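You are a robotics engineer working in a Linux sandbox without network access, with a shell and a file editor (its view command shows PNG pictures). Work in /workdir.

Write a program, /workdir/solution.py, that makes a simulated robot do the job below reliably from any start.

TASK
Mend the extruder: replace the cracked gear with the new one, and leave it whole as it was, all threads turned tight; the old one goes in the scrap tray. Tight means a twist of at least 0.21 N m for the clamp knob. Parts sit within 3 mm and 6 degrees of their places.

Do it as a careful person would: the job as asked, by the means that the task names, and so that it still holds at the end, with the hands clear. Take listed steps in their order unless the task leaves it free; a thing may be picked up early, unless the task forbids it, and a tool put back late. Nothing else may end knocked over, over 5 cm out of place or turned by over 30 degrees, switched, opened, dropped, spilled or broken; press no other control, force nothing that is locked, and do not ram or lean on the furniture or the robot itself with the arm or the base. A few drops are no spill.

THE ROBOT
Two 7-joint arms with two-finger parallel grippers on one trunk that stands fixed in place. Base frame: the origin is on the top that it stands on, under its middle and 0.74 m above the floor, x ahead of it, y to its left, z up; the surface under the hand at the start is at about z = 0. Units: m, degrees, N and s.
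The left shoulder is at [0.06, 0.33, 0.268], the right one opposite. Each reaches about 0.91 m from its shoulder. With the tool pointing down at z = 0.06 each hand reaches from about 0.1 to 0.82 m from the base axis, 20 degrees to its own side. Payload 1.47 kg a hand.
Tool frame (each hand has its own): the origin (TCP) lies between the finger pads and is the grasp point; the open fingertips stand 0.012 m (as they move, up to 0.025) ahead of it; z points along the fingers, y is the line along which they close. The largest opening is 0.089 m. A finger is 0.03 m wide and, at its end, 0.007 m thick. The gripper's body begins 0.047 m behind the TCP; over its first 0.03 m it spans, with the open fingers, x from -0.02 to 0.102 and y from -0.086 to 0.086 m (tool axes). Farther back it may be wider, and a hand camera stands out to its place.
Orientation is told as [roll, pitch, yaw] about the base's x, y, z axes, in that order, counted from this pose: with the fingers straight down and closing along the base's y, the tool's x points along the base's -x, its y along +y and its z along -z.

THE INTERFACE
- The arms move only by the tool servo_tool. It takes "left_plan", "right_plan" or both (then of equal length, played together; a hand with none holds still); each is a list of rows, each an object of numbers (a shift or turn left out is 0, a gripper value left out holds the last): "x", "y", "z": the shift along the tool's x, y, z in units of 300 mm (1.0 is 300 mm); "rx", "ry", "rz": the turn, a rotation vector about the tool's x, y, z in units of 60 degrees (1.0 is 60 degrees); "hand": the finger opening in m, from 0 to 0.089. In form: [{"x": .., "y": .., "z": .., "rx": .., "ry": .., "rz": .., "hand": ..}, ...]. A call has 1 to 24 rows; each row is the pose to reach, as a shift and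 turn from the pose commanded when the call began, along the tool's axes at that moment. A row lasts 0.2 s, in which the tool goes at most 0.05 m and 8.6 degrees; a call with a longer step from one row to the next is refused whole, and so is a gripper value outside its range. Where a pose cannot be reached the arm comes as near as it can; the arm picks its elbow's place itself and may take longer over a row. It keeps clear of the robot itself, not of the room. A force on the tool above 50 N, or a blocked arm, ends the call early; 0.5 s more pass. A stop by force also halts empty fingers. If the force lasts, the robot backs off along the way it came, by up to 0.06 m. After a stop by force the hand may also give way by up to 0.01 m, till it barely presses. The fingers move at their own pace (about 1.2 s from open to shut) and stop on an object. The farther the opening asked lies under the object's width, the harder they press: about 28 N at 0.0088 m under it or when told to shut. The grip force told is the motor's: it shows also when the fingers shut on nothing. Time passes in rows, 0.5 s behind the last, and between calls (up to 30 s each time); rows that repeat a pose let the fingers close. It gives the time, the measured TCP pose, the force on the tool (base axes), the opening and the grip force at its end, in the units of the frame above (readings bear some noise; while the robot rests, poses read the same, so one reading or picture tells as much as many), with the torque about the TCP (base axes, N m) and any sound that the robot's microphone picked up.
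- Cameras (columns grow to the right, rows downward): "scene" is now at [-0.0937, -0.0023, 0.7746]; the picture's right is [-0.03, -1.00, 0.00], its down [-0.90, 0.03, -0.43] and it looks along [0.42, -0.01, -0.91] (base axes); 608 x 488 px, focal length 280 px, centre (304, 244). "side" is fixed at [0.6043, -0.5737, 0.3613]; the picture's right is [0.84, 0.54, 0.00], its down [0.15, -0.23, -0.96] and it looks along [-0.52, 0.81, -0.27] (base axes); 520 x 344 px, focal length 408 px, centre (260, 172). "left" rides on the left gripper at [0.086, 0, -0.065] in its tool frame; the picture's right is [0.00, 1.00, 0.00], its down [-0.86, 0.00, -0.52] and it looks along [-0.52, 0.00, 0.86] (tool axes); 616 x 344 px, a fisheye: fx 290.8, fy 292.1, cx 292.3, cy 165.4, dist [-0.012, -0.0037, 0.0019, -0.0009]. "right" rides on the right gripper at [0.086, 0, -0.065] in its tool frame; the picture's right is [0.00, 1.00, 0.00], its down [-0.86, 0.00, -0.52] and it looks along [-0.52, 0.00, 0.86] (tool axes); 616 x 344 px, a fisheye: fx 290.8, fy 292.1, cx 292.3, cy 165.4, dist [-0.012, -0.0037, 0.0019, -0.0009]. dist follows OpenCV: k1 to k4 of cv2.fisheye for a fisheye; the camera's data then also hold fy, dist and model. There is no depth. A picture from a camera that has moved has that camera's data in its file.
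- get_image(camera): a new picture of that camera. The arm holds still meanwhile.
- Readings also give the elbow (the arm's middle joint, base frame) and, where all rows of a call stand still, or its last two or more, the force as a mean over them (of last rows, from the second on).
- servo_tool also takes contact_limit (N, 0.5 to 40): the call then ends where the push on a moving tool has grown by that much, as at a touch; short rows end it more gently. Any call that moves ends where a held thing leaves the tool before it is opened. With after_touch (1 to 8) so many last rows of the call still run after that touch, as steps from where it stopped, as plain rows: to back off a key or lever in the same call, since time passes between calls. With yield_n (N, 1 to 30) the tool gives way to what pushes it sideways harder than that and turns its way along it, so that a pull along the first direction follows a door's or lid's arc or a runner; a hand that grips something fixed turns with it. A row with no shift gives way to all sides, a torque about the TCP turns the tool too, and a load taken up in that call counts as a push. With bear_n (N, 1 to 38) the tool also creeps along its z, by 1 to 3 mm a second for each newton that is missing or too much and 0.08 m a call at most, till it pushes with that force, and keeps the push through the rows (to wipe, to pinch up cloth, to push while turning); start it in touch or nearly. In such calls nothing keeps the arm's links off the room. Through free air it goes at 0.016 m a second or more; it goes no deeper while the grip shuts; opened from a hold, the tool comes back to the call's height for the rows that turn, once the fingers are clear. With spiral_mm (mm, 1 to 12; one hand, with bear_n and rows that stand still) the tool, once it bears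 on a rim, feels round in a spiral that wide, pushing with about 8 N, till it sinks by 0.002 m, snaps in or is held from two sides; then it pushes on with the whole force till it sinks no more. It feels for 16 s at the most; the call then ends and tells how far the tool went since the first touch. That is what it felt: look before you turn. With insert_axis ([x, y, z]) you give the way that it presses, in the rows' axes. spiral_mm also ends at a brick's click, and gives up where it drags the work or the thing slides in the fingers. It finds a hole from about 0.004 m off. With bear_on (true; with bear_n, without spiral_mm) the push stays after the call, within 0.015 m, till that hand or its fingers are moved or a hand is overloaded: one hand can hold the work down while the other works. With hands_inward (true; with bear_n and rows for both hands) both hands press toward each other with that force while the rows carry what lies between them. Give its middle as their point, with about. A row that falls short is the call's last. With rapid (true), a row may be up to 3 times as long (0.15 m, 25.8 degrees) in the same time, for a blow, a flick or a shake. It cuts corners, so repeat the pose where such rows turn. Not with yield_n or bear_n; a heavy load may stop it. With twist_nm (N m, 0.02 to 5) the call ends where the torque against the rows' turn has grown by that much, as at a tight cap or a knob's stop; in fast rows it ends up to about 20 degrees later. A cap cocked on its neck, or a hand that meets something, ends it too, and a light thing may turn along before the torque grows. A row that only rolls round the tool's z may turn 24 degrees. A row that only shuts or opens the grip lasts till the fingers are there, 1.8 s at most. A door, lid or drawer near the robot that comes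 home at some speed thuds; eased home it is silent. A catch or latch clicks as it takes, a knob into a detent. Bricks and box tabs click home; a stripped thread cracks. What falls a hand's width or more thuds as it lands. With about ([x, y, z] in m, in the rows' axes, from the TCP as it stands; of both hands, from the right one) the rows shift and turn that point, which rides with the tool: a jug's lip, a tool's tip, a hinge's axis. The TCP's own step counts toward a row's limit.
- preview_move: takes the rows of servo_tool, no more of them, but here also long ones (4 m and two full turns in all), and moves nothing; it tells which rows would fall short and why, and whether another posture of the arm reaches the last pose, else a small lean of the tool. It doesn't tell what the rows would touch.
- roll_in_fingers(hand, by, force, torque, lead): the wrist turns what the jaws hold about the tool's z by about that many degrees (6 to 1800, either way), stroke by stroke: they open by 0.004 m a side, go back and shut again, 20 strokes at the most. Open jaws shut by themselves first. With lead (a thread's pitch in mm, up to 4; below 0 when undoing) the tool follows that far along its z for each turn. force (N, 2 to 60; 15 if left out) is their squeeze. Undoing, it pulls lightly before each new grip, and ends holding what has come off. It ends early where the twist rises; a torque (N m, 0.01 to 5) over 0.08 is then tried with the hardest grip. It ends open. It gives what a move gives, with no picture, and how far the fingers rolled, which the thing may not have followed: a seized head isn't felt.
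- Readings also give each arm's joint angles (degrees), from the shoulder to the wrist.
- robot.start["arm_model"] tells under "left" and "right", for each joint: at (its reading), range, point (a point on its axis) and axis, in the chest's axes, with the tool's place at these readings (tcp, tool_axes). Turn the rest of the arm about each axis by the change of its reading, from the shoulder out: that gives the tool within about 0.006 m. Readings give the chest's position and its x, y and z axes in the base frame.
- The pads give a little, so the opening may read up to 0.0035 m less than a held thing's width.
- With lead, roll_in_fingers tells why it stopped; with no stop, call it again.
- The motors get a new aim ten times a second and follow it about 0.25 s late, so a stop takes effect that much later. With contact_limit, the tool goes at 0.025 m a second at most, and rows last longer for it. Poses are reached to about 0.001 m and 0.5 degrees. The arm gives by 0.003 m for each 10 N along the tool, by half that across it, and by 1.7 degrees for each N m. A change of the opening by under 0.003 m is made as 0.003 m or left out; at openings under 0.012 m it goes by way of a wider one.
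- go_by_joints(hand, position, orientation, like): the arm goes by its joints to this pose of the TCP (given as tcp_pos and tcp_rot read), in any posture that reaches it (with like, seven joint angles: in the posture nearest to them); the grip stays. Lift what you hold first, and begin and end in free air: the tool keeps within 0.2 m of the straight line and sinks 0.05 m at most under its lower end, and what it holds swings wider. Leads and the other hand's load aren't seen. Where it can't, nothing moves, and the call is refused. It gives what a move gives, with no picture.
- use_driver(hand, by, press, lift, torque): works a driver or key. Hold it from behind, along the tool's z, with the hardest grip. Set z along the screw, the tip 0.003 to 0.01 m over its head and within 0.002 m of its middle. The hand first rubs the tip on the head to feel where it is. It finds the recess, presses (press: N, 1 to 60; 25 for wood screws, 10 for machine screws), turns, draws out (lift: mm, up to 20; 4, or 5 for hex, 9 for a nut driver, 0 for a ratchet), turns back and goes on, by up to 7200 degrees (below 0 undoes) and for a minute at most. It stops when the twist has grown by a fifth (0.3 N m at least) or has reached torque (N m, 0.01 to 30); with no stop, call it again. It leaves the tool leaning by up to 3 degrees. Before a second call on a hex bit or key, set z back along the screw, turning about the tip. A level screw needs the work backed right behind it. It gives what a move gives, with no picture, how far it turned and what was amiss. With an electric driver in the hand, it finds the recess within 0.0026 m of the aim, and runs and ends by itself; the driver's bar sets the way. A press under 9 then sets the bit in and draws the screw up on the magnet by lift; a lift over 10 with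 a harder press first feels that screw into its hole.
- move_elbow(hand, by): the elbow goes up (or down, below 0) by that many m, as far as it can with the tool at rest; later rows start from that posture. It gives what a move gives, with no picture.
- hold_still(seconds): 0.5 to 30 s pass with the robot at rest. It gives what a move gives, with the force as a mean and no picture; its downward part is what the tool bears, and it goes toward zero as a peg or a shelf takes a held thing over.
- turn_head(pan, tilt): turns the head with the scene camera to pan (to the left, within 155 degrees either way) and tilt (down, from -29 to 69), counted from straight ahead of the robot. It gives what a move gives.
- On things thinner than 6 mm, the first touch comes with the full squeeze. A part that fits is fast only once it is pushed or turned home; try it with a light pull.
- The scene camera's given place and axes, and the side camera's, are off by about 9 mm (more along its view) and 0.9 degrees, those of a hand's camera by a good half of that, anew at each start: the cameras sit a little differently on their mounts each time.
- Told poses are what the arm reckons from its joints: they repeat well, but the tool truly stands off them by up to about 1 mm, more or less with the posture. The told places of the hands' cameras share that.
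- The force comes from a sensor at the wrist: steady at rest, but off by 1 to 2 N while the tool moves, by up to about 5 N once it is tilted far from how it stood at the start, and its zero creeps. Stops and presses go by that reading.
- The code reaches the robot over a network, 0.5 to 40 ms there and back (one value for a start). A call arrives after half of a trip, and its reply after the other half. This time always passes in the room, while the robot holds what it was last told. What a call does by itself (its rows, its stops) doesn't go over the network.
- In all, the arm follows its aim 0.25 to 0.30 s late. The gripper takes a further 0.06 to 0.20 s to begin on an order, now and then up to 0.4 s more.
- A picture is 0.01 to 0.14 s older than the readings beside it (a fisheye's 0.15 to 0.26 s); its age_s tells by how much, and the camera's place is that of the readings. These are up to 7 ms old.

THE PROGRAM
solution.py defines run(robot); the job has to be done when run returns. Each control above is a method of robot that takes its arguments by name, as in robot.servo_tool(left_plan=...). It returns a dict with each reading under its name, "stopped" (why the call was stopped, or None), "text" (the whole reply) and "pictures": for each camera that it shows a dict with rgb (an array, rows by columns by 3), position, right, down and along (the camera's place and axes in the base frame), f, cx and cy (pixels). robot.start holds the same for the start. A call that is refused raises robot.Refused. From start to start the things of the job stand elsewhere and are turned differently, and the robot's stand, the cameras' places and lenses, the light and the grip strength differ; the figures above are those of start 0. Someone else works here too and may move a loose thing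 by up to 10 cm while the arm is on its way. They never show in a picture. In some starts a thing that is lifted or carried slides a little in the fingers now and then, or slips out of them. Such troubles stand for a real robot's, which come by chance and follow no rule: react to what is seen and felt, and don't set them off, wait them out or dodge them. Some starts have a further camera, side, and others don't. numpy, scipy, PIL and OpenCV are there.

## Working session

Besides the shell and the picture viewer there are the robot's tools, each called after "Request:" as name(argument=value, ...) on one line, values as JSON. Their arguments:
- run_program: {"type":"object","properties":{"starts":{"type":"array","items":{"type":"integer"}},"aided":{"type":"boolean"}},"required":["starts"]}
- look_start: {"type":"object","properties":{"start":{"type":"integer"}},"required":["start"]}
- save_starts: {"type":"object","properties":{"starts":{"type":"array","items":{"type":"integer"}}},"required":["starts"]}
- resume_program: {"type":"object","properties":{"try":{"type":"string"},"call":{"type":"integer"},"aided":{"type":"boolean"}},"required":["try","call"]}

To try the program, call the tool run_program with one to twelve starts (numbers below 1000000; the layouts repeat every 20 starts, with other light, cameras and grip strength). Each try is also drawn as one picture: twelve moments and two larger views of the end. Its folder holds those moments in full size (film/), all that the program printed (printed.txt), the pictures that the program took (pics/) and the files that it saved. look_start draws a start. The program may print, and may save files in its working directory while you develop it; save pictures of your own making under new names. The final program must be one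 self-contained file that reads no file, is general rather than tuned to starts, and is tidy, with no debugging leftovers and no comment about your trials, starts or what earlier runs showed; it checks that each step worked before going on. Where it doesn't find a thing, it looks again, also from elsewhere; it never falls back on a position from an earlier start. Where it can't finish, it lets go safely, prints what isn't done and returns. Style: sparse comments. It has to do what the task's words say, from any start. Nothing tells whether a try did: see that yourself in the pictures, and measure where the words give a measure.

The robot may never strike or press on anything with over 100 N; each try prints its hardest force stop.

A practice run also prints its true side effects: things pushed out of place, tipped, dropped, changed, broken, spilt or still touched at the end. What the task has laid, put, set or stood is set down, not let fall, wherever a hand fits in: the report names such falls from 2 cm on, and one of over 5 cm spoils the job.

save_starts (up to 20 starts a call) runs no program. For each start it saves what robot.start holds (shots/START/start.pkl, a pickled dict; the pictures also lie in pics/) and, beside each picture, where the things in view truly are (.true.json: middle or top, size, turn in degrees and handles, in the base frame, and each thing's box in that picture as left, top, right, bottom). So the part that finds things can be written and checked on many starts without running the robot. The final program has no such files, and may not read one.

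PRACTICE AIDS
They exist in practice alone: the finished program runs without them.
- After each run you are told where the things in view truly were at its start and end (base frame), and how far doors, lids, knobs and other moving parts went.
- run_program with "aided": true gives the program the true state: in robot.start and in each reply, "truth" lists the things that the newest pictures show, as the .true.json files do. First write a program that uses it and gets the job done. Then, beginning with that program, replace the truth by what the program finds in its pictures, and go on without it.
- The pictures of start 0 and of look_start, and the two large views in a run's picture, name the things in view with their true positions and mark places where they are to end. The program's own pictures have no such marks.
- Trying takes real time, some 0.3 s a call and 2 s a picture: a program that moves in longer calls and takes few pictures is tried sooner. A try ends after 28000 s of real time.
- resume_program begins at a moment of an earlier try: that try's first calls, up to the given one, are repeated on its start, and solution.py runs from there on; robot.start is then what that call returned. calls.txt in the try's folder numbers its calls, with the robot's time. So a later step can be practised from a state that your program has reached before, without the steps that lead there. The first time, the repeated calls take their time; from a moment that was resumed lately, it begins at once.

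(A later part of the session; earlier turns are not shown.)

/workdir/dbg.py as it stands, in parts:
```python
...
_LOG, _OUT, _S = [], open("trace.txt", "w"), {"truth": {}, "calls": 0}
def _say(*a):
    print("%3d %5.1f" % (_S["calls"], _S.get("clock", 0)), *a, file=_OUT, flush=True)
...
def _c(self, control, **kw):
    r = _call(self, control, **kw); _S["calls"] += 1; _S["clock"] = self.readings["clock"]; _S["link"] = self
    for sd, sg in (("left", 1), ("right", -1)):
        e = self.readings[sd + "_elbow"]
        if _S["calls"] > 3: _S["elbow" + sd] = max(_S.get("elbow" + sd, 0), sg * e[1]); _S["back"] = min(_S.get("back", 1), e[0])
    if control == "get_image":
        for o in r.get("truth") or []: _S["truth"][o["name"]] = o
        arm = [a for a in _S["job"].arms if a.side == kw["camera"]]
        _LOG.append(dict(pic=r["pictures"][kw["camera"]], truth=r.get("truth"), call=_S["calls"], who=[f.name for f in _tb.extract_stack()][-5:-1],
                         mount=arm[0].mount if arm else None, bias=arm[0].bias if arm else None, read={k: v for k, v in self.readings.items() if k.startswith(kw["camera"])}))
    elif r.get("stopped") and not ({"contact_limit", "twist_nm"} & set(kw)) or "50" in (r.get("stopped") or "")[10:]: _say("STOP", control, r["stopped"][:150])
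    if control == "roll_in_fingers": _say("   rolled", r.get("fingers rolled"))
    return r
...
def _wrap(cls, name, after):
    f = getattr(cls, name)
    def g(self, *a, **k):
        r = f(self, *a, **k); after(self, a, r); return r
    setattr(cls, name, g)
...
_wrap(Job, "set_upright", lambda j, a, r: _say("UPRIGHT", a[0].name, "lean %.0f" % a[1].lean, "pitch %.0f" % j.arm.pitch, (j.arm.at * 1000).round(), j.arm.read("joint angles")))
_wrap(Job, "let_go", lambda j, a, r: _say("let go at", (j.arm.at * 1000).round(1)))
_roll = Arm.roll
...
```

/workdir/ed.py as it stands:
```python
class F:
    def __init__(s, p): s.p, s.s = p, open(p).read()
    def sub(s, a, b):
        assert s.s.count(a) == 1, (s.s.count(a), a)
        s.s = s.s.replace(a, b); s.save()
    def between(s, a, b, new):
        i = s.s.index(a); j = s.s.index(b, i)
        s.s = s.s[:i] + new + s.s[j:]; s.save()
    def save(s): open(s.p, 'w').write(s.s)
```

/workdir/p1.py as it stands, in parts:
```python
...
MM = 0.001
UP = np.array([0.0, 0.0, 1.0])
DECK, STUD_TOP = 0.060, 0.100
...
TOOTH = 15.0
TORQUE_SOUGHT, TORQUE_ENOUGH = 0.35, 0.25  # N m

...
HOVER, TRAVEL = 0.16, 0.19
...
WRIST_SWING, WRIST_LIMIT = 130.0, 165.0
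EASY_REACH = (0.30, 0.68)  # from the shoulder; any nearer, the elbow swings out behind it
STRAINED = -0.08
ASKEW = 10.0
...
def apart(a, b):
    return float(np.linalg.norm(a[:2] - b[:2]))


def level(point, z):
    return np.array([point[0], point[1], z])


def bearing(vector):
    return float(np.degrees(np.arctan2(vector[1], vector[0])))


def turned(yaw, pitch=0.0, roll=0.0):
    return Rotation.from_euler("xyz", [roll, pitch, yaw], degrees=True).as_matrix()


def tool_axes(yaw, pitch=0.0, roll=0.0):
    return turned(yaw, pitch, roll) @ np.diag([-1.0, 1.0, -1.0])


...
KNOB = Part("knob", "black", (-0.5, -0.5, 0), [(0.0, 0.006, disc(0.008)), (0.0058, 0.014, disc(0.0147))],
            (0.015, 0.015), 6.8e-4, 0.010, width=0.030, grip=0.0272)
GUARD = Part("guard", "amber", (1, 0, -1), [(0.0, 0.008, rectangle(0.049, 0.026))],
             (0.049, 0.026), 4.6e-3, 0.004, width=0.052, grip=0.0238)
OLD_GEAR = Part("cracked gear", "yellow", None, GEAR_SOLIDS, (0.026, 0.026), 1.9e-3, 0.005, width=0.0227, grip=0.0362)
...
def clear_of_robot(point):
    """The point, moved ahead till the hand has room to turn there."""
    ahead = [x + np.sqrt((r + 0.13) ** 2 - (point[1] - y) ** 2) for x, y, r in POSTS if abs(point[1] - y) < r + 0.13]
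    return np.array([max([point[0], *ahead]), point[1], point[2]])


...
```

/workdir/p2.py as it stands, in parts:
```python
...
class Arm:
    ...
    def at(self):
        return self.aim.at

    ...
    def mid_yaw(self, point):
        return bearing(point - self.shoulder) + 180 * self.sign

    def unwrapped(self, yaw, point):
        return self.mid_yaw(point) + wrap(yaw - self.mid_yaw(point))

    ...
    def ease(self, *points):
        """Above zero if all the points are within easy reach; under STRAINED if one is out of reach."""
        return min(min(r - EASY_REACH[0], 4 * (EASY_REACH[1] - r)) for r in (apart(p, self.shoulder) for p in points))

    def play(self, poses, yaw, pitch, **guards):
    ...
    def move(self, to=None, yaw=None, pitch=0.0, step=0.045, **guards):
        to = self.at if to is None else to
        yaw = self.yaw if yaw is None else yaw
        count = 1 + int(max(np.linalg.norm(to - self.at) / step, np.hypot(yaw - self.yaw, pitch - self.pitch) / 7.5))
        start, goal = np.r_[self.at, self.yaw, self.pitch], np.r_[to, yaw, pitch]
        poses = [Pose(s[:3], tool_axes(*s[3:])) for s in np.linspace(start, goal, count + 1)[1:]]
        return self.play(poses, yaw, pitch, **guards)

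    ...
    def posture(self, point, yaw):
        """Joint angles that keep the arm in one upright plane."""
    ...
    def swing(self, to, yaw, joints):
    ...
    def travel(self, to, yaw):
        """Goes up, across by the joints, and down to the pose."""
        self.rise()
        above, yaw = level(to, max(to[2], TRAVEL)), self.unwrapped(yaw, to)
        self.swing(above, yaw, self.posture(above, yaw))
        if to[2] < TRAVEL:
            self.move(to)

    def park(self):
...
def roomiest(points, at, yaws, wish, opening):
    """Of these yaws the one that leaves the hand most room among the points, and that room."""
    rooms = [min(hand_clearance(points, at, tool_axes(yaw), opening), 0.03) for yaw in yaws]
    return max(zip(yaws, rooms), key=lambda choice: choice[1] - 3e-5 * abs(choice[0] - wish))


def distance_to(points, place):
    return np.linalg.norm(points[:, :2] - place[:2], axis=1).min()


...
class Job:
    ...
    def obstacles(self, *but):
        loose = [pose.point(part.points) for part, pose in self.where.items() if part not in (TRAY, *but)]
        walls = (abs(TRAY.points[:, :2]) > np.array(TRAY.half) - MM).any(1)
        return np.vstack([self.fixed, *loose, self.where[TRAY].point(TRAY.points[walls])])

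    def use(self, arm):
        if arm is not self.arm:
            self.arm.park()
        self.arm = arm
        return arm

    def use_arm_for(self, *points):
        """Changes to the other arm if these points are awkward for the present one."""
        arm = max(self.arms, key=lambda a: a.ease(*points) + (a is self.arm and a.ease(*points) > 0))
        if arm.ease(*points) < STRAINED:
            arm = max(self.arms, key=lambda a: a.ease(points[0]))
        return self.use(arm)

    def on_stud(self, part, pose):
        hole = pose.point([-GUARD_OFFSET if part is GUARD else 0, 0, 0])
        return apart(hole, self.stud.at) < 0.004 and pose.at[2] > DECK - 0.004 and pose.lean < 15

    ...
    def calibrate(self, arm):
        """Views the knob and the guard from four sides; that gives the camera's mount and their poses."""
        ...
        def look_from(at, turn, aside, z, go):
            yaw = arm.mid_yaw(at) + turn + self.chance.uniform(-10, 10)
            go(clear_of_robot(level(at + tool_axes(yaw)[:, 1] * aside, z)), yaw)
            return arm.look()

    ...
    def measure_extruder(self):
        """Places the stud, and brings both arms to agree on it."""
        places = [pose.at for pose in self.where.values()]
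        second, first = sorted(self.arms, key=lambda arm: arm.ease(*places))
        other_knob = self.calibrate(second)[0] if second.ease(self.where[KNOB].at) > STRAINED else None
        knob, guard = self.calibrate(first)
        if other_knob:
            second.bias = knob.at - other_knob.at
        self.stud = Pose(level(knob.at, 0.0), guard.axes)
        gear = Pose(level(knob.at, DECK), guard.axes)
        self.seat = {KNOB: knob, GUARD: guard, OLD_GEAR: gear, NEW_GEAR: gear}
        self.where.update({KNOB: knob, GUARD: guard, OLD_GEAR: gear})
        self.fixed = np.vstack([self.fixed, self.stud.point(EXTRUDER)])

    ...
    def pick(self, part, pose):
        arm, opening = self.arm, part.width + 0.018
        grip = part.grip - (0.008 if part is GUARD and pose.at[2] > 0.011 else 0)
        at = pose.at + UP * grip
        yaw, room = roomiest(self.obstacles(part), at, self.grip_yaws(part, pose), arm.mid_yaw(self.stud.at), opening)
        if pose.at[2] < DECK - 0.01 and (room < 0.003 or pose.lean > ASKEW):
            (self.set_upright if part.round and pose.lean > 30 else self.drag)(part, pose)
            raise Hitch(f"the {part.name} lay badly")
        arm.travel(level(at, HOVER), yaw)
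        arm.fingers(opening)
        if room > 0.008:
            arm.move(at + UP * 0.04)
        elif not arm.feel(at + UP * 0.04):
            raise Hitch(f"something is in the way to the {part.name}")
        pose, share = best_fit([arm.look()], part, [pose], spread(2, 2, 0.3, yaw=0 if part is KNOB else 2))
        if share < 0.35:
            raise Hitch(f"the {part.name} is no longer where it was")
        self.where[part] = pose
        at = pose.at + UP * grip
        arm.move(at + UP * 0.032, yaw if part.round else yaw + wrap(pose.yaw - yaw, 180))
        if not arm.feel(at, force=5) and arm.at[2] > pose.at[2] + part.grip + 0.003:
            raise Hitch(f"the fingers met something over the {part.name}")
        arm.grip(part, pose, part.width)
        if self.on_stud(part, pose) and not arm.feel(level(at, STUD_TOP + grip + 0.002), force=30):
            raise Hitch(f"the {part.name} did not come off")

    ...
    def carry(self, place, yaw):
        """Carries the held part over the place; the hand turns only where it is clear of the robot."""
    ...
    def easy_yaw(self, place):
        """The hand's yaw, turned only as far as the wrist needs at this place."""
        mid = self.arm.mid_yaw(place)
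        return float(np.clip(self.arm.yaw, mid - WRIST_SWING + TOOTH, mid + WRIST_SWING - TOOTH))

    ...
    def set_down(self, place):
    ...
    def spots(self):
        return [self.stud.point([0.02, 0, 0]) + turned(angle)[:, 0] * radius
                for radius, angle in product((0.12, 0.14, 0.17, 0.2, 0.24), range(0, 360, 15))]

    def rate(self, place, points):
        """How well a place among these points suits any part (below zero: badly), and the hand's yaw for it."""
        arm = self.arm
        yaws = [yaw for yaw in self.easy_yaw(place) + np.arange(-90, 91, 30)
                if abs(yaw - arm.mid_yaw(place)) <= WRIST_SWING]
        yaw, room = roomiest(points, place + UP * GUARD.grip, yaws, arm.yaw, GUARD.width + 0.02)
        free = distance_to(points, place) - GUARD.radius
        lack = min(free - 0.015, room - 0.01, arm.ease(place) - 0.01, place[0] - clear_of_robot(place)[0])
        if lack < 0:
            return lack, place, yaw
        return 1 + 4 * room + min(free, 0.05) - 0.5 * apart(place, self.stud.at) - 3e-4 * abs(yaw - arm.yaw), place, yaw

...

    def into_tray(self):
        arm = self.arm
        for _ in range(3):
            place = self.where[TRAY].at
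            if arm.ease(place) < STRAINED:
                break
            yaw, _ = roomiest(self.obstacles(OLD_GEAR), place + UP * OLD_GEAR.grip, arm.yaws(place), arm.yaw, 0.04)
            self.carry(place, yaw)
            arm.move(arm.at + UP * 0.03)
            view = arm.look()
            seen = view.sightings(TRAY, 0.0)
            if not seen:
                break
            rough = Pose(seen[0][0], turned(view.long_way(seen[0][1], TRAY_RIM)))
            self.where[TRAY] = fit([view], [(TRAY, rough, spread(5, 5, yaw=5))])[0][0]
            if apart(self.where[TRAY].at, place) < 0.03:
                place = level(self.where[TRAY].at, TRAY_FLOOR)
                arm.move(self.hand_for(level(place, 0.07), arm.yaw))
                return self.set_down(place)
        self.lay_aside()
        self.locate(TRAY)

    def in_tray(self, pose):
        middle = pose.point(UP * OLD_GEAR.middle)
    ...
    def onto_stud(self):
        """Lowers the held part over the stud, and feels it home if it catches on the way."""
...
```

```bash
cd /workdir && cp p1.py p1_v3.py && cp p2.py p2_v3.py && cat > t.py <<'E'
from ed import F
a=F('p1.py'); b=F('p2.py')
a.sub('TORQUE_SOUGHT, TORQUE_ENOUGH = 0.35, 0.25','TORQUE_SOUGHT, TORQUE_ENOUGH = 0.31, 0.25')
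a.sub('EASY_REACH = (0.30, 0.68)','EASY_REACH = (0.35, 0.68)')
b.sub('''        return min(min(r - EASY_REACH[0], 4 * (EASY_REACH[1] - r)) for r in (apart(p, self.shoulder) for p in points))
''','''        reaches = [apart(point, self.shoulder) for point in points]
        return min(0.5 * (min(reaches) - EASY_REACH[0]), 4 * (EASY_REACH[1] - max(reaches)))

    def viewpoint(self, point):
        """The point, moved a little away from the shoulder if it is too near, and clear of the robot."""
        push = np.clip(EASY_REACH[0] - apart(point, self.shoulder), 0, 0.05)
        return clear_of_robot(point + turned(bearing(point - self.shoulder))[:, 0] * push)
''')
b.sub('''        above, yaw = level(to, max(to[2], TRAVEL)), self.unwrapped(yaw, to)
        self.swing(above, yaw, self.posture(above, yaw))
        if to[2] < TRAVEL:
            self.move(to)
''','''        above, yaw = clear_of_robot(level(to, max(to[2], TRAVEL))), self.unwrapped(yaw, to)
        self.swing(above, yaw, self.posture(above, yaw))
        if np.linalg.norm(to - above) > MM:
            self.move(to)
''')
b.between('    def use_arm_for(','    def on_stud(','''    def use_arm_for(self, *points):
        """Takes an arm that has the points in easy reach, or at least the first; the present one if it will do."""
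        return self.use(max(self.arms, key=lambda a: (a.ease(*points) > 0, min(a.ease(points[0]), 0), a is self.arm)))

''')
b.sub('go(clear_of_robot(level(at + tool_axes(yaw)[:, 1] * aside, z)), yaw)','go(arm.viewpoint(level(at + tool_axes(yaw)[:, 1] * aside, z)), yaw)')
b.sub('''        places = [pose.at for pose in self.where.values()]
        second, first = sorted(self.arms, key=lambda arm: arm.ease(*places))
        other_knob = self.calibrate(second)[0] if second.ease(self.where[KNOB].at) > STRAINED else None
''','''        rough, places = self.where[KNOB].at, [pose.at for pose in self.where.values()]
        second, first = sorted(self.arms, key=lambda arm: (arm.ease(*places) > 0, arm.ease(rough)))
        other_knob = self.calibrate(second)[0] if second.ease(rough) > STRAINED else None
''')
b.sub('''        if pose.at[2] < DECK - 0.01 and (room < 0.003 or pose.lean > ASKEW):
''','''        perched = part.round and pose.at[2] > 0.012
        if pose.at[2] < DECK - 0.01 and (room < 0.003 or pose.lean > ASKEW or perched):
''')
b.between('    def rate(','    def into_tray(','''    def rate(self, place, points, arms):
        """How well a place among these points suits any part (below zero: badly), and the hand's yaw for it."""
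        arm = self.arm
        yaws = [yaw for yaw in self.easy_yaw(place) + np.arange(-90, 91, 30)
                if abs(yaw - arm.mid_yaw(place)) <= WRIST_SWING]
        yaw, room = roomiest(points, place + UP * GUARD.grip, yaws, arm.yaw, GUARD.width + 0.02)
        free, ease = distance_to(points, place) - GUARD.radius, min(a.ease(place) for a in arms)
        lack = min(free - 0.015, room - 0.01, ease - 0.005, place[0] - clear_of_robot(place)[0])
        if lack < 0:
            return lack, place, yaw
        return 1 + 4 * room + min(free, 0.05) - 0.5 * apart(place, self.stud.at) - 3e-4 * abs(yaw - arm.yaw), place, yaw

    def free_spot(self, arms):
        """Where to lay the held part. The guard goes on the knob, so that the fingers can reach past its thin edge."""
        part, knob = self.arm.part, self.where[KNOB]
        if part is GUARD and abs(knob.at[2]) < 0.003 and knob.lean < 3:
            rating = self.rate(level(knob.at, KNOB.height), self.obstacles(GUARD, KNOB), arms)
            if rating[0] > -0.005:
                return rating
        points = self.obstacles(part)
        return max((self.rate(place, points, arms) for place in self.spots()), key=lambda rating: rating[0])

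    def lay_aside(self, arms=None):
        _, place, yaw = self.free_spot(arms or [self.arm])
        self.carry(place, yaw)
        self.set_down(place)

    def passed_on(self, goal):
        """Leaves the held part for the other arm if only that one has the goal in easy reach."""
        ease = self.arm.ease(goal)
        if ease < 0 < max(arm.ease(goal) for arm in self.arms) and (ease < STRAINED or self.free_spot(self.arms)[0] > 0):
            self.lay_aside(self.arms)
            return True
        return False

''')
b.sub('''            if arm.ease(place) < STRAINED:
                break
            yaw, _ = roomiest(self.obstacles(OLD_GEAR)''','''            if self.passed_on(place):
                return
            yaw, _ = roomiest(self.obstacles(OLD_GEAR)''')
b.sub('''            self.lay_aside()
        else:
            self.onto_stud()
''','''            self.lay_aside()
        elif not self.passed_on(self.stud.at):
            self.onto_stud()
''')
d=F('dbg.py')
d.sub('''_S["back"] = min(_S.get("back", 1), e[0])''','''_S["back"] = min(_S.get("back", 1), e[0])
        if _S["calls"] > 3 and (sg * e[1] > 0.375 or e[0] < -0.03): _say("ELB", sd, e, self.readings[sd + "_tcp_pos"], [f.name for f in _tb.extract_stack()][-8:-2])''')
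d.sub('_wrap(Job, "let_go"','_wrap(Job, "passed_on", lambda j, a, r: _say("PASSED", j.arm.side) if r else 0)\n_wrap(Job, "let_go"')
E
python3 t.py && cat p1.py p2.py dbg.py > solution.py && python3 -c "import solution" && rm -f trace.txt
```

```text
(no output)
```

Request:
run_program(starts=[1,12,6,3,17,14], aided=true)

```text
start 1: the program ran to its end; ended at 603 s after 434 calls; force stops 0; side effects: none; picture: runs/035_start1/film.png
truly, at the start (base frame, m): new gear middle [0.277, -0.291, 0.012], turned -83.0 degrees; gear guard middle [0.27, -0.111, 0.088], turned -90.0 degrees; clamp knob middle [0.27, -0.132, 0.099], turned -90.0 degrees; cracked gear middle [0.27, -0.132, 0.072], turned -82.0 degrees; scrap top [0.28, 0.08, 0.004], turned -90.0 degrees; wireless module middle [0.325, -0.46, 0.007], turned -84.0 degrees; scrap tray middle [0.28, 0.08, 0.014], turned -90.0 degrees; stepper driver middle [0.32, -0.525, 0.012], turned -78.0 degrees; stepper driver middle [0.26, -0.465, 0.012], turned 90.0 degrees; stepper driver middle [0.26, -0.525, 0.012], turned -98.0 degrees; stepper driver middle [0.2, -0.465, 0.012], turned 0.0 degrees; leaflet middle [0.549, -0.71, 0.133], turned -90.0 degrees; stepper driver middle [0.2, -0.525, 0.012], turned -90.0 degrees
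truly, at the end (base frame, m): new gear middle [0.27, -0.132, 0.072], turned -84.0 degrees; gear guard middle [0.271, -0.111, 0.088], turned -90.0 degrees; clamp knob middle [0.27, -0.132, 0.099], turned 88.0 degrees; cracked gear middle [0.28, 0.081, 0.016], turned -57.0 degrees; scrap top [0.28, 0.08, 0.004], turned -90.0 degrees; scrap tray middle [0.28, 0.08, 0.014], turned -90.0 degrees; stepper driver middle [0.26, -0.465, 0.012], turned 90.0 degrees; wireless module middle [0.325, -0.46, 0.007], turned -84.0 degrees; stepper driver middle [0.2, -0.465, 0.012], turned 0.0 degrees; stepper driver middle [0.26, -0.525, 0.012], turned -98.0 degrees; stepper driver middle [0.32, -0.525, 0.012], turned -78.0 degrees; stepper driver middle [0.2, -0.525, 0.012], turned -90.0 degrees
The extruder is mended.

start 12: the program ran to its end; ended at 603 s after 436 calls; force stops 0; side effects: none; picture: runs/035_start12/film.png
truly, at the start (base frame, m): new gear middle [0.383, -0.005, 0.012], turned -58.0 degrees; gear guard middle [0.23, 0.061, 0.088], turned 90.0 degrees; clamp knob middle [0.23, 0.082, 0.099], turned 90.0 degrees; cracked gear middle [0.23, 0.082, 0.072], turned 98.0 degrees; scrap top [0.22, -0.13, 0.004], turned 90.0 degrees; stepper driver middle [0.3, 0.415, 0.012], turned 180.0 degrees; stepper driver middle [0.24, 0.415, 0.012], turned -90.0 degrees; scrap tray middle [0.22, -0.13, 0.014], turned 90.0 degrees; stepper driver middle [0.3, 0.475, 0.012], turned 90.0 degrees; wireless module middle [0.175, 0.41, 0.007], turned 96.0 degrees; stepper driver middle [0.24, 0.475, 0.012], turned 82.0 degrees; stepper driver middle [0.18, 0.475, 0.012], turned 102.0 degrees
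truly, at the end (base frame, m): new gear middle [0.23, 0.082, 0.072], turned -54.0 degrees; gear guard middle [0.229, 0.062, 0.088], turned 90.0 degrees; clamp knob middle [0.23, 0.082, 0.099], turned -108.0 degrees; cracked gear middle [0.221, -0.13, 0.016], turned 131.0 degrees; scrap top [0.22, -0.13, 0.004], turned 90.0 degrees; scrap tray middle [0.22, -0.13, 0.014], turned 90.0 degrees; stepper driver middle [0.24, 0.415, 0.012], turned -90.0 degrees; wireless module middle [0.175, 0.41, 0.007], turned 96.0 degrees; stepper driver middle [0.3, 0.415, 0.012], turned 180.0 degrees; stepper driver middle [0.24, 0.475, 0.012], turned 82.0 degrees; stepper driver middle [0.18, 0.475, 0.012], turned 102.0 degrees; stepper driver middle [0.3, 0.475, 0.012], turned 90.0 degrees
The extruder is mended.

start 6: the program ran to its end; ended at 615 s after 456 calls; force stops 0; side effects: none; picture: runs/035_start6/film.png
truly, at the start (base frame, m): new gear middle [0.252, -0.201, 0.012], turned -70.0 degrees; gear guard middle [0.22, -0.061, 0.088], turned -90.0 degrees; clamp knob middle [0.22, -0.082, 0.099], turned -90.0 degrees; cracked gear middle [0.22, -0.082, 0.072], turned -82.0 degrees; scrap top [0.23, 0.13, 0.004], turned -90.0 degrees; wireless module middle [0.275, -0.41, 0.007], turned -84.0 degrees; stepper driver middle [0.27, -0.475, 0.012], turned -78.0 degrees; scrap tray middle [0.23, 0.13, 0.014], turned -90.0 degrees; stepper driver middle [0.21, -0.415, 0.012], turned 90.0 degrees; stepper driver middle [0.21, -0.475, 0.012], turned -98.0 degrees; leaflet middle [0.499, -0.66, 0.133], turned -90.0 degrees; stepper driver middle [0.15, -0.415, 0.012], turned 0.0 degrees; stepper driver middle [0.15, -0.475, 0.012], turned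 -90.0 degrees
truly, at the end (base frame, m): new gear middle [0.22, -0.082, 0.072], turned -69.0 degrees; gear guard middle [0.22, -0.061, 0.088], turned -90.0 degrees; clamp knob middle [0.22, -0.082, 0.099], turned 90.0 degrees; cracked gear middle [0.229, 0.129, 0.016], turned -56.0 degrees; scrap top [0.23, 0.13, 0.004], turned -90.0 degrees; scrap tray middle [0.23, 0.13, 0.014], turned -90.0 degrees; stepper driver middle [0.21, -0.415, 0.012], turned 90.0 degrees; wireless module middle [0.275, -0.41, 0.007], turned -84.0 degrees; stepper driver middle [0.15, -0.415, 0.012], turned 0.0 degrees; stepper driver middle [0.21, -0.475, 0.012], turned -98.0 degrees; stepper driver middle [0.27, -0.475, 0.012], turned -78.0 degrees; stepper driver middle [0.15, -0.475, 0.012], turned -90.0 degrees
Trying again: the new gear is no longer where it was
The extruder is mended.

start 3: the program ran to its end; ended at 607 s after 432 calls; force stops 0; side effects: none; picture: runs/035_start3/film.png
truly, at the start (base frame, m): new gear middle [0.133, -0.007, 0.012], turned -173.0 degrees; gear guard middle [0.27, -0.061, 0.088], turned -90.0 degrees; clamp knob middle [0.27, -0.082, 0.099], turned -90.0 degrees; cracked gear middle [0.27, -0.082, 0.072], turned -82.0 degrees; scrap top [0.28, 0.13, 0.004], turned -90.0 degrees; wireless module middle [0.325, -0.41, 0.007], turned -84.0 degrees; stepper driver middle [0.32, -0.475, 0.012], turned -78.0 degrees; scrap tray middle [0.28, 0.13, 0.014], turned -90.0 degrees; stepper driver middle [0.26, -0.415, 0.012], turned 90.0 degrees; stepper driver middle [0.26, -0.475, 0.012], turned -98.0 degrees; leaflet middle [0.549, -0.66, 0.133], turned -90.0 degrees; stepper driver middle [0.2, -0.415, 0.012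], turned 0.0 degrees; stepper driver middle [0.2, -0.475, 0.012], turned -90.0 degrees
truly, at the end (base frame, m): new gear middle [0.27, -0.082, 0.072], turned -172.0 degrees; gear guard middle [0.27, -0.061, 0.088], turned -90.0 degrees; clamp knob middle [0.27, -0.082, 0.099], turned 91.0 degrees; cracked gear middle [0.281, 0.131, 0.016], turned -78.0 degrees; scrap top [0.28, 0.13, 0.004], turned -90.0 degrees; scrap tray middle [0.28, 0.13, 0.014], turned -90.0 degrees; stepper driver middle [0.26, -0.415, 0.012], turned 90.0 degrees; wireless module middle [0.325, -0.41, 0.007], turned -84.0 degrees; stepper driver middle [0.2, -0.415, 0.012], turned 0.0 degrees; stepper driver middle [0.26, -0.475, 0.012], turned -98.0 degrees; stepper driver middle [0.32, -0.475, 0.012], turned -78.0 degrees; stepper driver middle [0.2, -0.475, 0.012], turned -90.0 degrees
The extruder is mended.

start 17: the program ran to its end; ended at 591 s after 433 calls; force stops 0; side effects: none; picture: runs/035_start17/film.png
truly, at the start (base frame, m): new gear middle [0.221, -0.234, 0.012], turned 90.0 degrees; gear guard middle [0.22, -0.011, 0.088], turned -90.0 degrees; clamp knob middle [0.22, -0.032, 0.099], turned -90.0 degrees; cracked gear middle [0.22, -0.032, 0.072], turned -82.0 degrees; scrap top [0.23, 0.18, 0.004], turned -90.0 degrees; scrap tray middle [0.23, 0.18, 0.014], turned -90.0 degrees; wireless module middle [0.275, -0.36, 0.007], turned -84.0 degrees; stepper driver middle [0.21, -0.365, 0.012], turned 90.0 degrees; stepper driver middle [0.27, -0.425, 0.012], turned -78.0 degrees; stepper driver middle [0.15, -0.365, 0.012], turned 0.0 degrees; stepper driver middle [0.21, -0.425, 0.012], turned -98.0 degrees
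truly, at the end (base frame, m): new gear middle [0.22, -0.032, 0.072], turned 96.0 degrees; gear guard middle [0.22, -0.011, 0.088], turned -90.0 degrees; clamp knob middle [0.22, -0.032, 0.099], turned 89.0 degrees; cracked gear middle [0.23, 0.181, 0.016], turned -93.0 degrees; scrap top [0.23, 0.18, 0.004], turned -90.0 degrees; scrap tray middle [0.23, 0.18, 0.014], turned -90.0 degrees; stepper driver middle [0.21, -0.365, 0.012], turned 90.0 degrees; wireless module middle [0.275, -0.36, 0.007], turned -84.0 degrees; stepper driver middle [0.15, -0.365, 0.012], turned 0.0 degrees; stepper driver middle [0.21, -0.425, 0.012], turned -98.0 degrees; stepper driver middle [0.27, -0.425, 0.012], turned -78.0 degrees; stepper driver middle [0.15, -0.425, 0.012], turned -90.0 degrees
The extruder is mended.

start 14: the program ran to its end; ended at 565 s after 401 calls; force stops 0; side effects: none; picture: runs/035_start14/film.png
truly, at the start (base frame, m): new gear middle [0.267, -0.219, 0.012], turned -50.0 degrees; gear guard middle [0.32, -0.061, 0.088], turned -90.0 degrees; clamp knob middle [0.32, -0.082, 0.099], turned -90.0 degrees; cracked gear middle [0.32, -0.082, 0.072], turned -82.0 degrees; scrap top [0.33, 0.13, 0.004], turned -90.0 degrees; scrap tray middle [0.33, 0.13, 0.014], turned -90.0 degrees; wireless module middle [0.375, -0.41, 0.007], turned -84.0 degrees; stepper driver middle [0.31, -0.415, 0.012], turned 90.0 degrees; stepper driver middle [0.37, -0.475, 0.012], turned -78.0 degrees; stepper driver middle [0.25, -0.415, 0.012], turned 0.0 degrees; stepper driver middle [0.31, -0.475, 0.012], turned -98.0 degrees
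truly, at the end (base frame, m): new gear middle [0.32, -0.082, 0.072], turned -54.0 degrees; gear guard middle [0.32, -0.061, 0.088], turned -90.0 degrees; clamp knob middle [0.32, -0.082, 0.099], turned 81.0 degrees; cracked gear middle [0.328, 0.131, 0.016], turned -86.0 degrees; scrap top [0.33, 0.13, 0.004], turned -90.0 degrees; scrap tray middle [0.33, 0.13, 0.014], turned -90.0 degrees; stepper driver middle [0.31, -0.415, 0.012], turned 90.0 degrees; wireless module middle [0.375, -0.41, 0.007], turned -84.0 degrees; stepper driver middle [0.25, -0.415, 0.012], turned 0.0 degrees; stepper driver middle [0.31, -0.475, 0.012], turned -98.0 degrees; stepper driver middle [0.37, -0.475, 0.012], turned -78.0 degrees; stepper driver middle [0.25, -0.475, 0.012], turned -90.0 degrees
The extruder is mended.
```

```bash
cd /workdir && for s in 1 12 6 3 17 14; do echo == $s; grep -E "HITCH|STOP|DRAG|UPRIGHT|PASSED|TIGHT|elbow|ELB|calib" runs/035_start$s/trace.txt | sed -E "s/knob at.*\| (err.*)tilt 0 guard.*\| (err.*)/\1 \2/" | cut -c1-200 | head -24; done
```

```text
== 1
 17  26.2 calib right [ 0.4   1.17 -5.1   0.11  0.11  0.3 ] [1.22 1.06] err [-0.7 -0.   0. ] yaw 0.0  err [-0.8  0.1  0. ] yaw 179.8 tilt 0
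 18  27.6 ELB right [-0.0481, -0.3072, 0.5452] [0.3061, -0.0976, 0.1909] ['use', 'g', 'park', 'rise', 'move', 'g']
 31  49.3 calib left [-0.89  3.94  0.61  0.44 -0.38  0.27] [1.26 1.01] err [ 0.3 -0.4  0. ] yaw 0.0  err [ 0.4 -0.   0. ] yaw 179.8 tilt 0
182 262.5 PASSED left
266 374.2 STOP servo_tool stopped in row 6 (left hand): it sank and bears again, or is held from two sides; the commanded pose is now the measured one
423 592.5 TIGHT from 100.0 0.11 0.09 0.26 0.24 0.29 0.36 0.33 0.34
434 603.2 elbow out 0.3341 0.369 back -0.0481
== 12
 12  20.4 ELB left [0.0641, 0.3961, 0.558] [0.276, 0.0541, 0.1806] ['measure_extruder', 'g', 'calibrate', 'look_from', 'move', 'g']
 13  21.4 ELB left [0.0639, 0.3949, 0.5579] [0.2758, 0.0546, 0.1798] ['persist', 'find_extruder', 'measure_extruder', 'g', 'calibrate', 'look_from']
 14  21.4 ELB left [0.0639, 0.3949, 0.5579] [0.2758, 0.0546, 0.1798] ['persist', 'find_extruder', 'measure_extruder', 'g', 'calibrate', 'look_from']
 15  24.2 ELB left [0.089, 0.3881, 0.5589] [0.2518, 0.0391, 0.1442] ['measure_extruder', 'g', 'calibrate', 'look_from', 'move', 'g']
 16  25.2 ELB left [0.089, 0.3881, 0.5589] [0.2518, 0.0391, 0.1445] ['persist', 'find_extruder', 'measure_extruder', 'g', 'calibrate', 'look_from']
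 17  25.2 ELB left [0.089, 0.3881, 0.5589] [0.2518, 0.0391, 0.1445] ['persist', 'find_extruder', 'measure_extruder', 'g', 'calibrate', 'look_from']
 17  25.2 calib left [ 4.06 -3.88 -0.1  -0.08  0.2  -0.12] [1.24 1.13] err [0.6 0.1 0. ] yaw -0.7  err [0.6 0.  0. ] yaw 179.7 tilt 0
 18  26.8 ELB left [0.0881, 0.413, 0.552] [0.2522, 0.0398, 0.1904] ['use', 'g', 'park', 'rise', 'move', 'g']
 31  44.4 calib right [-1.93 -0.66 -1.38  0.25  0.05  0.26] [1.27 1.13] err [-0.7 -1.6  0. ] yaw 0.2  err [-0.9 -1.6  0. ] yaw 179.8 tilt 0
183 259.4 PASSED right
267 371.5 STOP servo_tool stopped in row 6 (right hand): it sank and bears again, or is held from two sides; the commanded pose is now the measured one
425 591.4 TIGHT from -103.0 0.33 0.25 0.22 0.31 0.34 0.29 0.31 0.27 0.35
436 602.5 elbow out 0.413 0.3361 back 0.0271
== 6
  6  10.6 ELB right [0.0308, -0.376, 0.5611] [0.2401, -0.0301, 0.1903] ['find_extruder', 'measure_extruder', 'g', 'calibrate', 'look_from', 'travel']
  7  11.6 ELB right [0.0308, -0.376, 0.5611] [0.2401, -0.0301, 0.1903] ['persist', 'find_extruder', 'measure_extruder', 'g', 'calibrate', 'look_from']
  8  11.6 ELB right [0.0308, -0.376, 0.5611] [0.2401, -0.0301, 0.1903] ['persist', 'find_extruder', 'measure_extruder', 'g', 'calibrate', 'look_from']
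 17  23.4 calib right [ 7.33  0.18  4.25  0.06  0.11 -0.42] [1.24 0.93] err [-1.1 -1.2  0. ] yaw -0.3  err [-1.1 -1.   0. ] yaw 179.9 tilt 0
 18  24.9 ELB right [-0.0518, -0.3352, 0.5441] [0.2441, -0.0498, 0.1906] ['use', 'g', 'park', 'rise', 'move', 'g']
 31  46.5 calib left [ 0.14  2.6   2.83  0.56 -0.05 -0.08] [1.25 0.99] err [-0.3 -0.7  0. ] yaw 0.4  err [-0.5 -0.7  0. ] yaw -179.8 tilt 0
182 256.8 PASSED left
253 339.5 HITCH the new gear is no longer where it was ['run', 'persist', '<lambda>', 'put_on', 'pick']
445 604.3 TIGHT from 98.0 0.30 0.30 0.37 0.39 0.42
456 615.1 elbow out 0.3451 0.376 back -0.0518
== 3
 17  23.0 calib right [ 0.7  -1.49  0.08  0.19 -0.15 -0.26] [1.24 1.02] err [-0.7  0.9  0. ] yaw -1.1  err [-0.7  0.8  0. ] yaw 179.1 tilt 0
 18  24.4 ELB right [-0.031, -0.32, 0.551] [0.2863, -0.064, 0.1898] ['use', 'g', 'park', 'rise', 'move', 'g']
 31  46.5 calib left [-2.55 -1.92  8.68  0.48  0.07 -0.06] [1.21 1.06] err [-0.2  0.8  0. ] yaw -0.2  err [-0.   0.9  0. ] yaw 179.8 tilt 0
182 265.1 PASSED left
421 596.2 TIGHT from 102.0 0.22 0.26 0.31 0.29 0.33 0.36 0.32
432 607.2 elbow out 0.375 0.3731 back -0.031
== 17
  6   9.8 ELB right [0.033, -0.3778, 0.561] [0.2252, -0.0212, 0.1902] ['find_extruder', 'measure_extruder', 'g', 'calibrate', 'look_from', 'travel']
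  7  10.8 ELB right [0.0341, -0.3781, 0.5611] [0.2252, -0.0212, 0.1901] ['persist', 'find_extruder', 'measure_extruder', 'g', 'calibrate', 'look_from']
  8  10.8 ELB right [0.0341, -0.3781, 0.5611] [0.2252, -0.0212, 0.1901] ['persist', 'find_extruder', 'measure_extruder', 'g', 'calibrate', 'look_from']
 17  22.7 calib right [ 4.19 -1.67 -2.7   0.3  -0.22  0.24] [1.26 1.11] err [0.5 0.7 0. ] yaw -0.4  err [0.5 0.7 0. ] yaw 179.5 tilt 0
 31  45.9 calib left [ 0.86 -1.7   2.68  0.04 -0.3  -0.41] [1.24 0.96] err [-0.4  0.7  0. ] yaw -0.2  err [-0.4  1.1  0. ] yaw 179.9 tilt 0
183 258.3 PASSED left
422 580.3 TIGHT from 99.0 0.21 0.28 0.34 0.30 0.36 0.36
433 590.8 elbow out 0.3599 0.3781 back -0.0268
== 14
 17  22.9 calib right [ 3.    0.73 -1.26  0.71 -0.2  -0.49] [1.27 1.03] err [0.9 0.2 0. ] yaw -0.8  err [0.8 0.6 0. ] yaw 179.9 tilt 0
 31  46.7 calib left [ 3.63  1.33  6.98  0.13 -0.2   0.01] [1.2 1.1] err [-0.4 -0.4 -0. ] yaw 0.1  err [-0.5 -0.1  0. ] yaw 179.9 tilt 0
390 554.0 TIGHT from 94.0 0.21 0.25 0.27 0.35 0.29 0.25 0.29 0.40 0.34
401 564.9 elbow out 0.344 0.372 back -0.005
```

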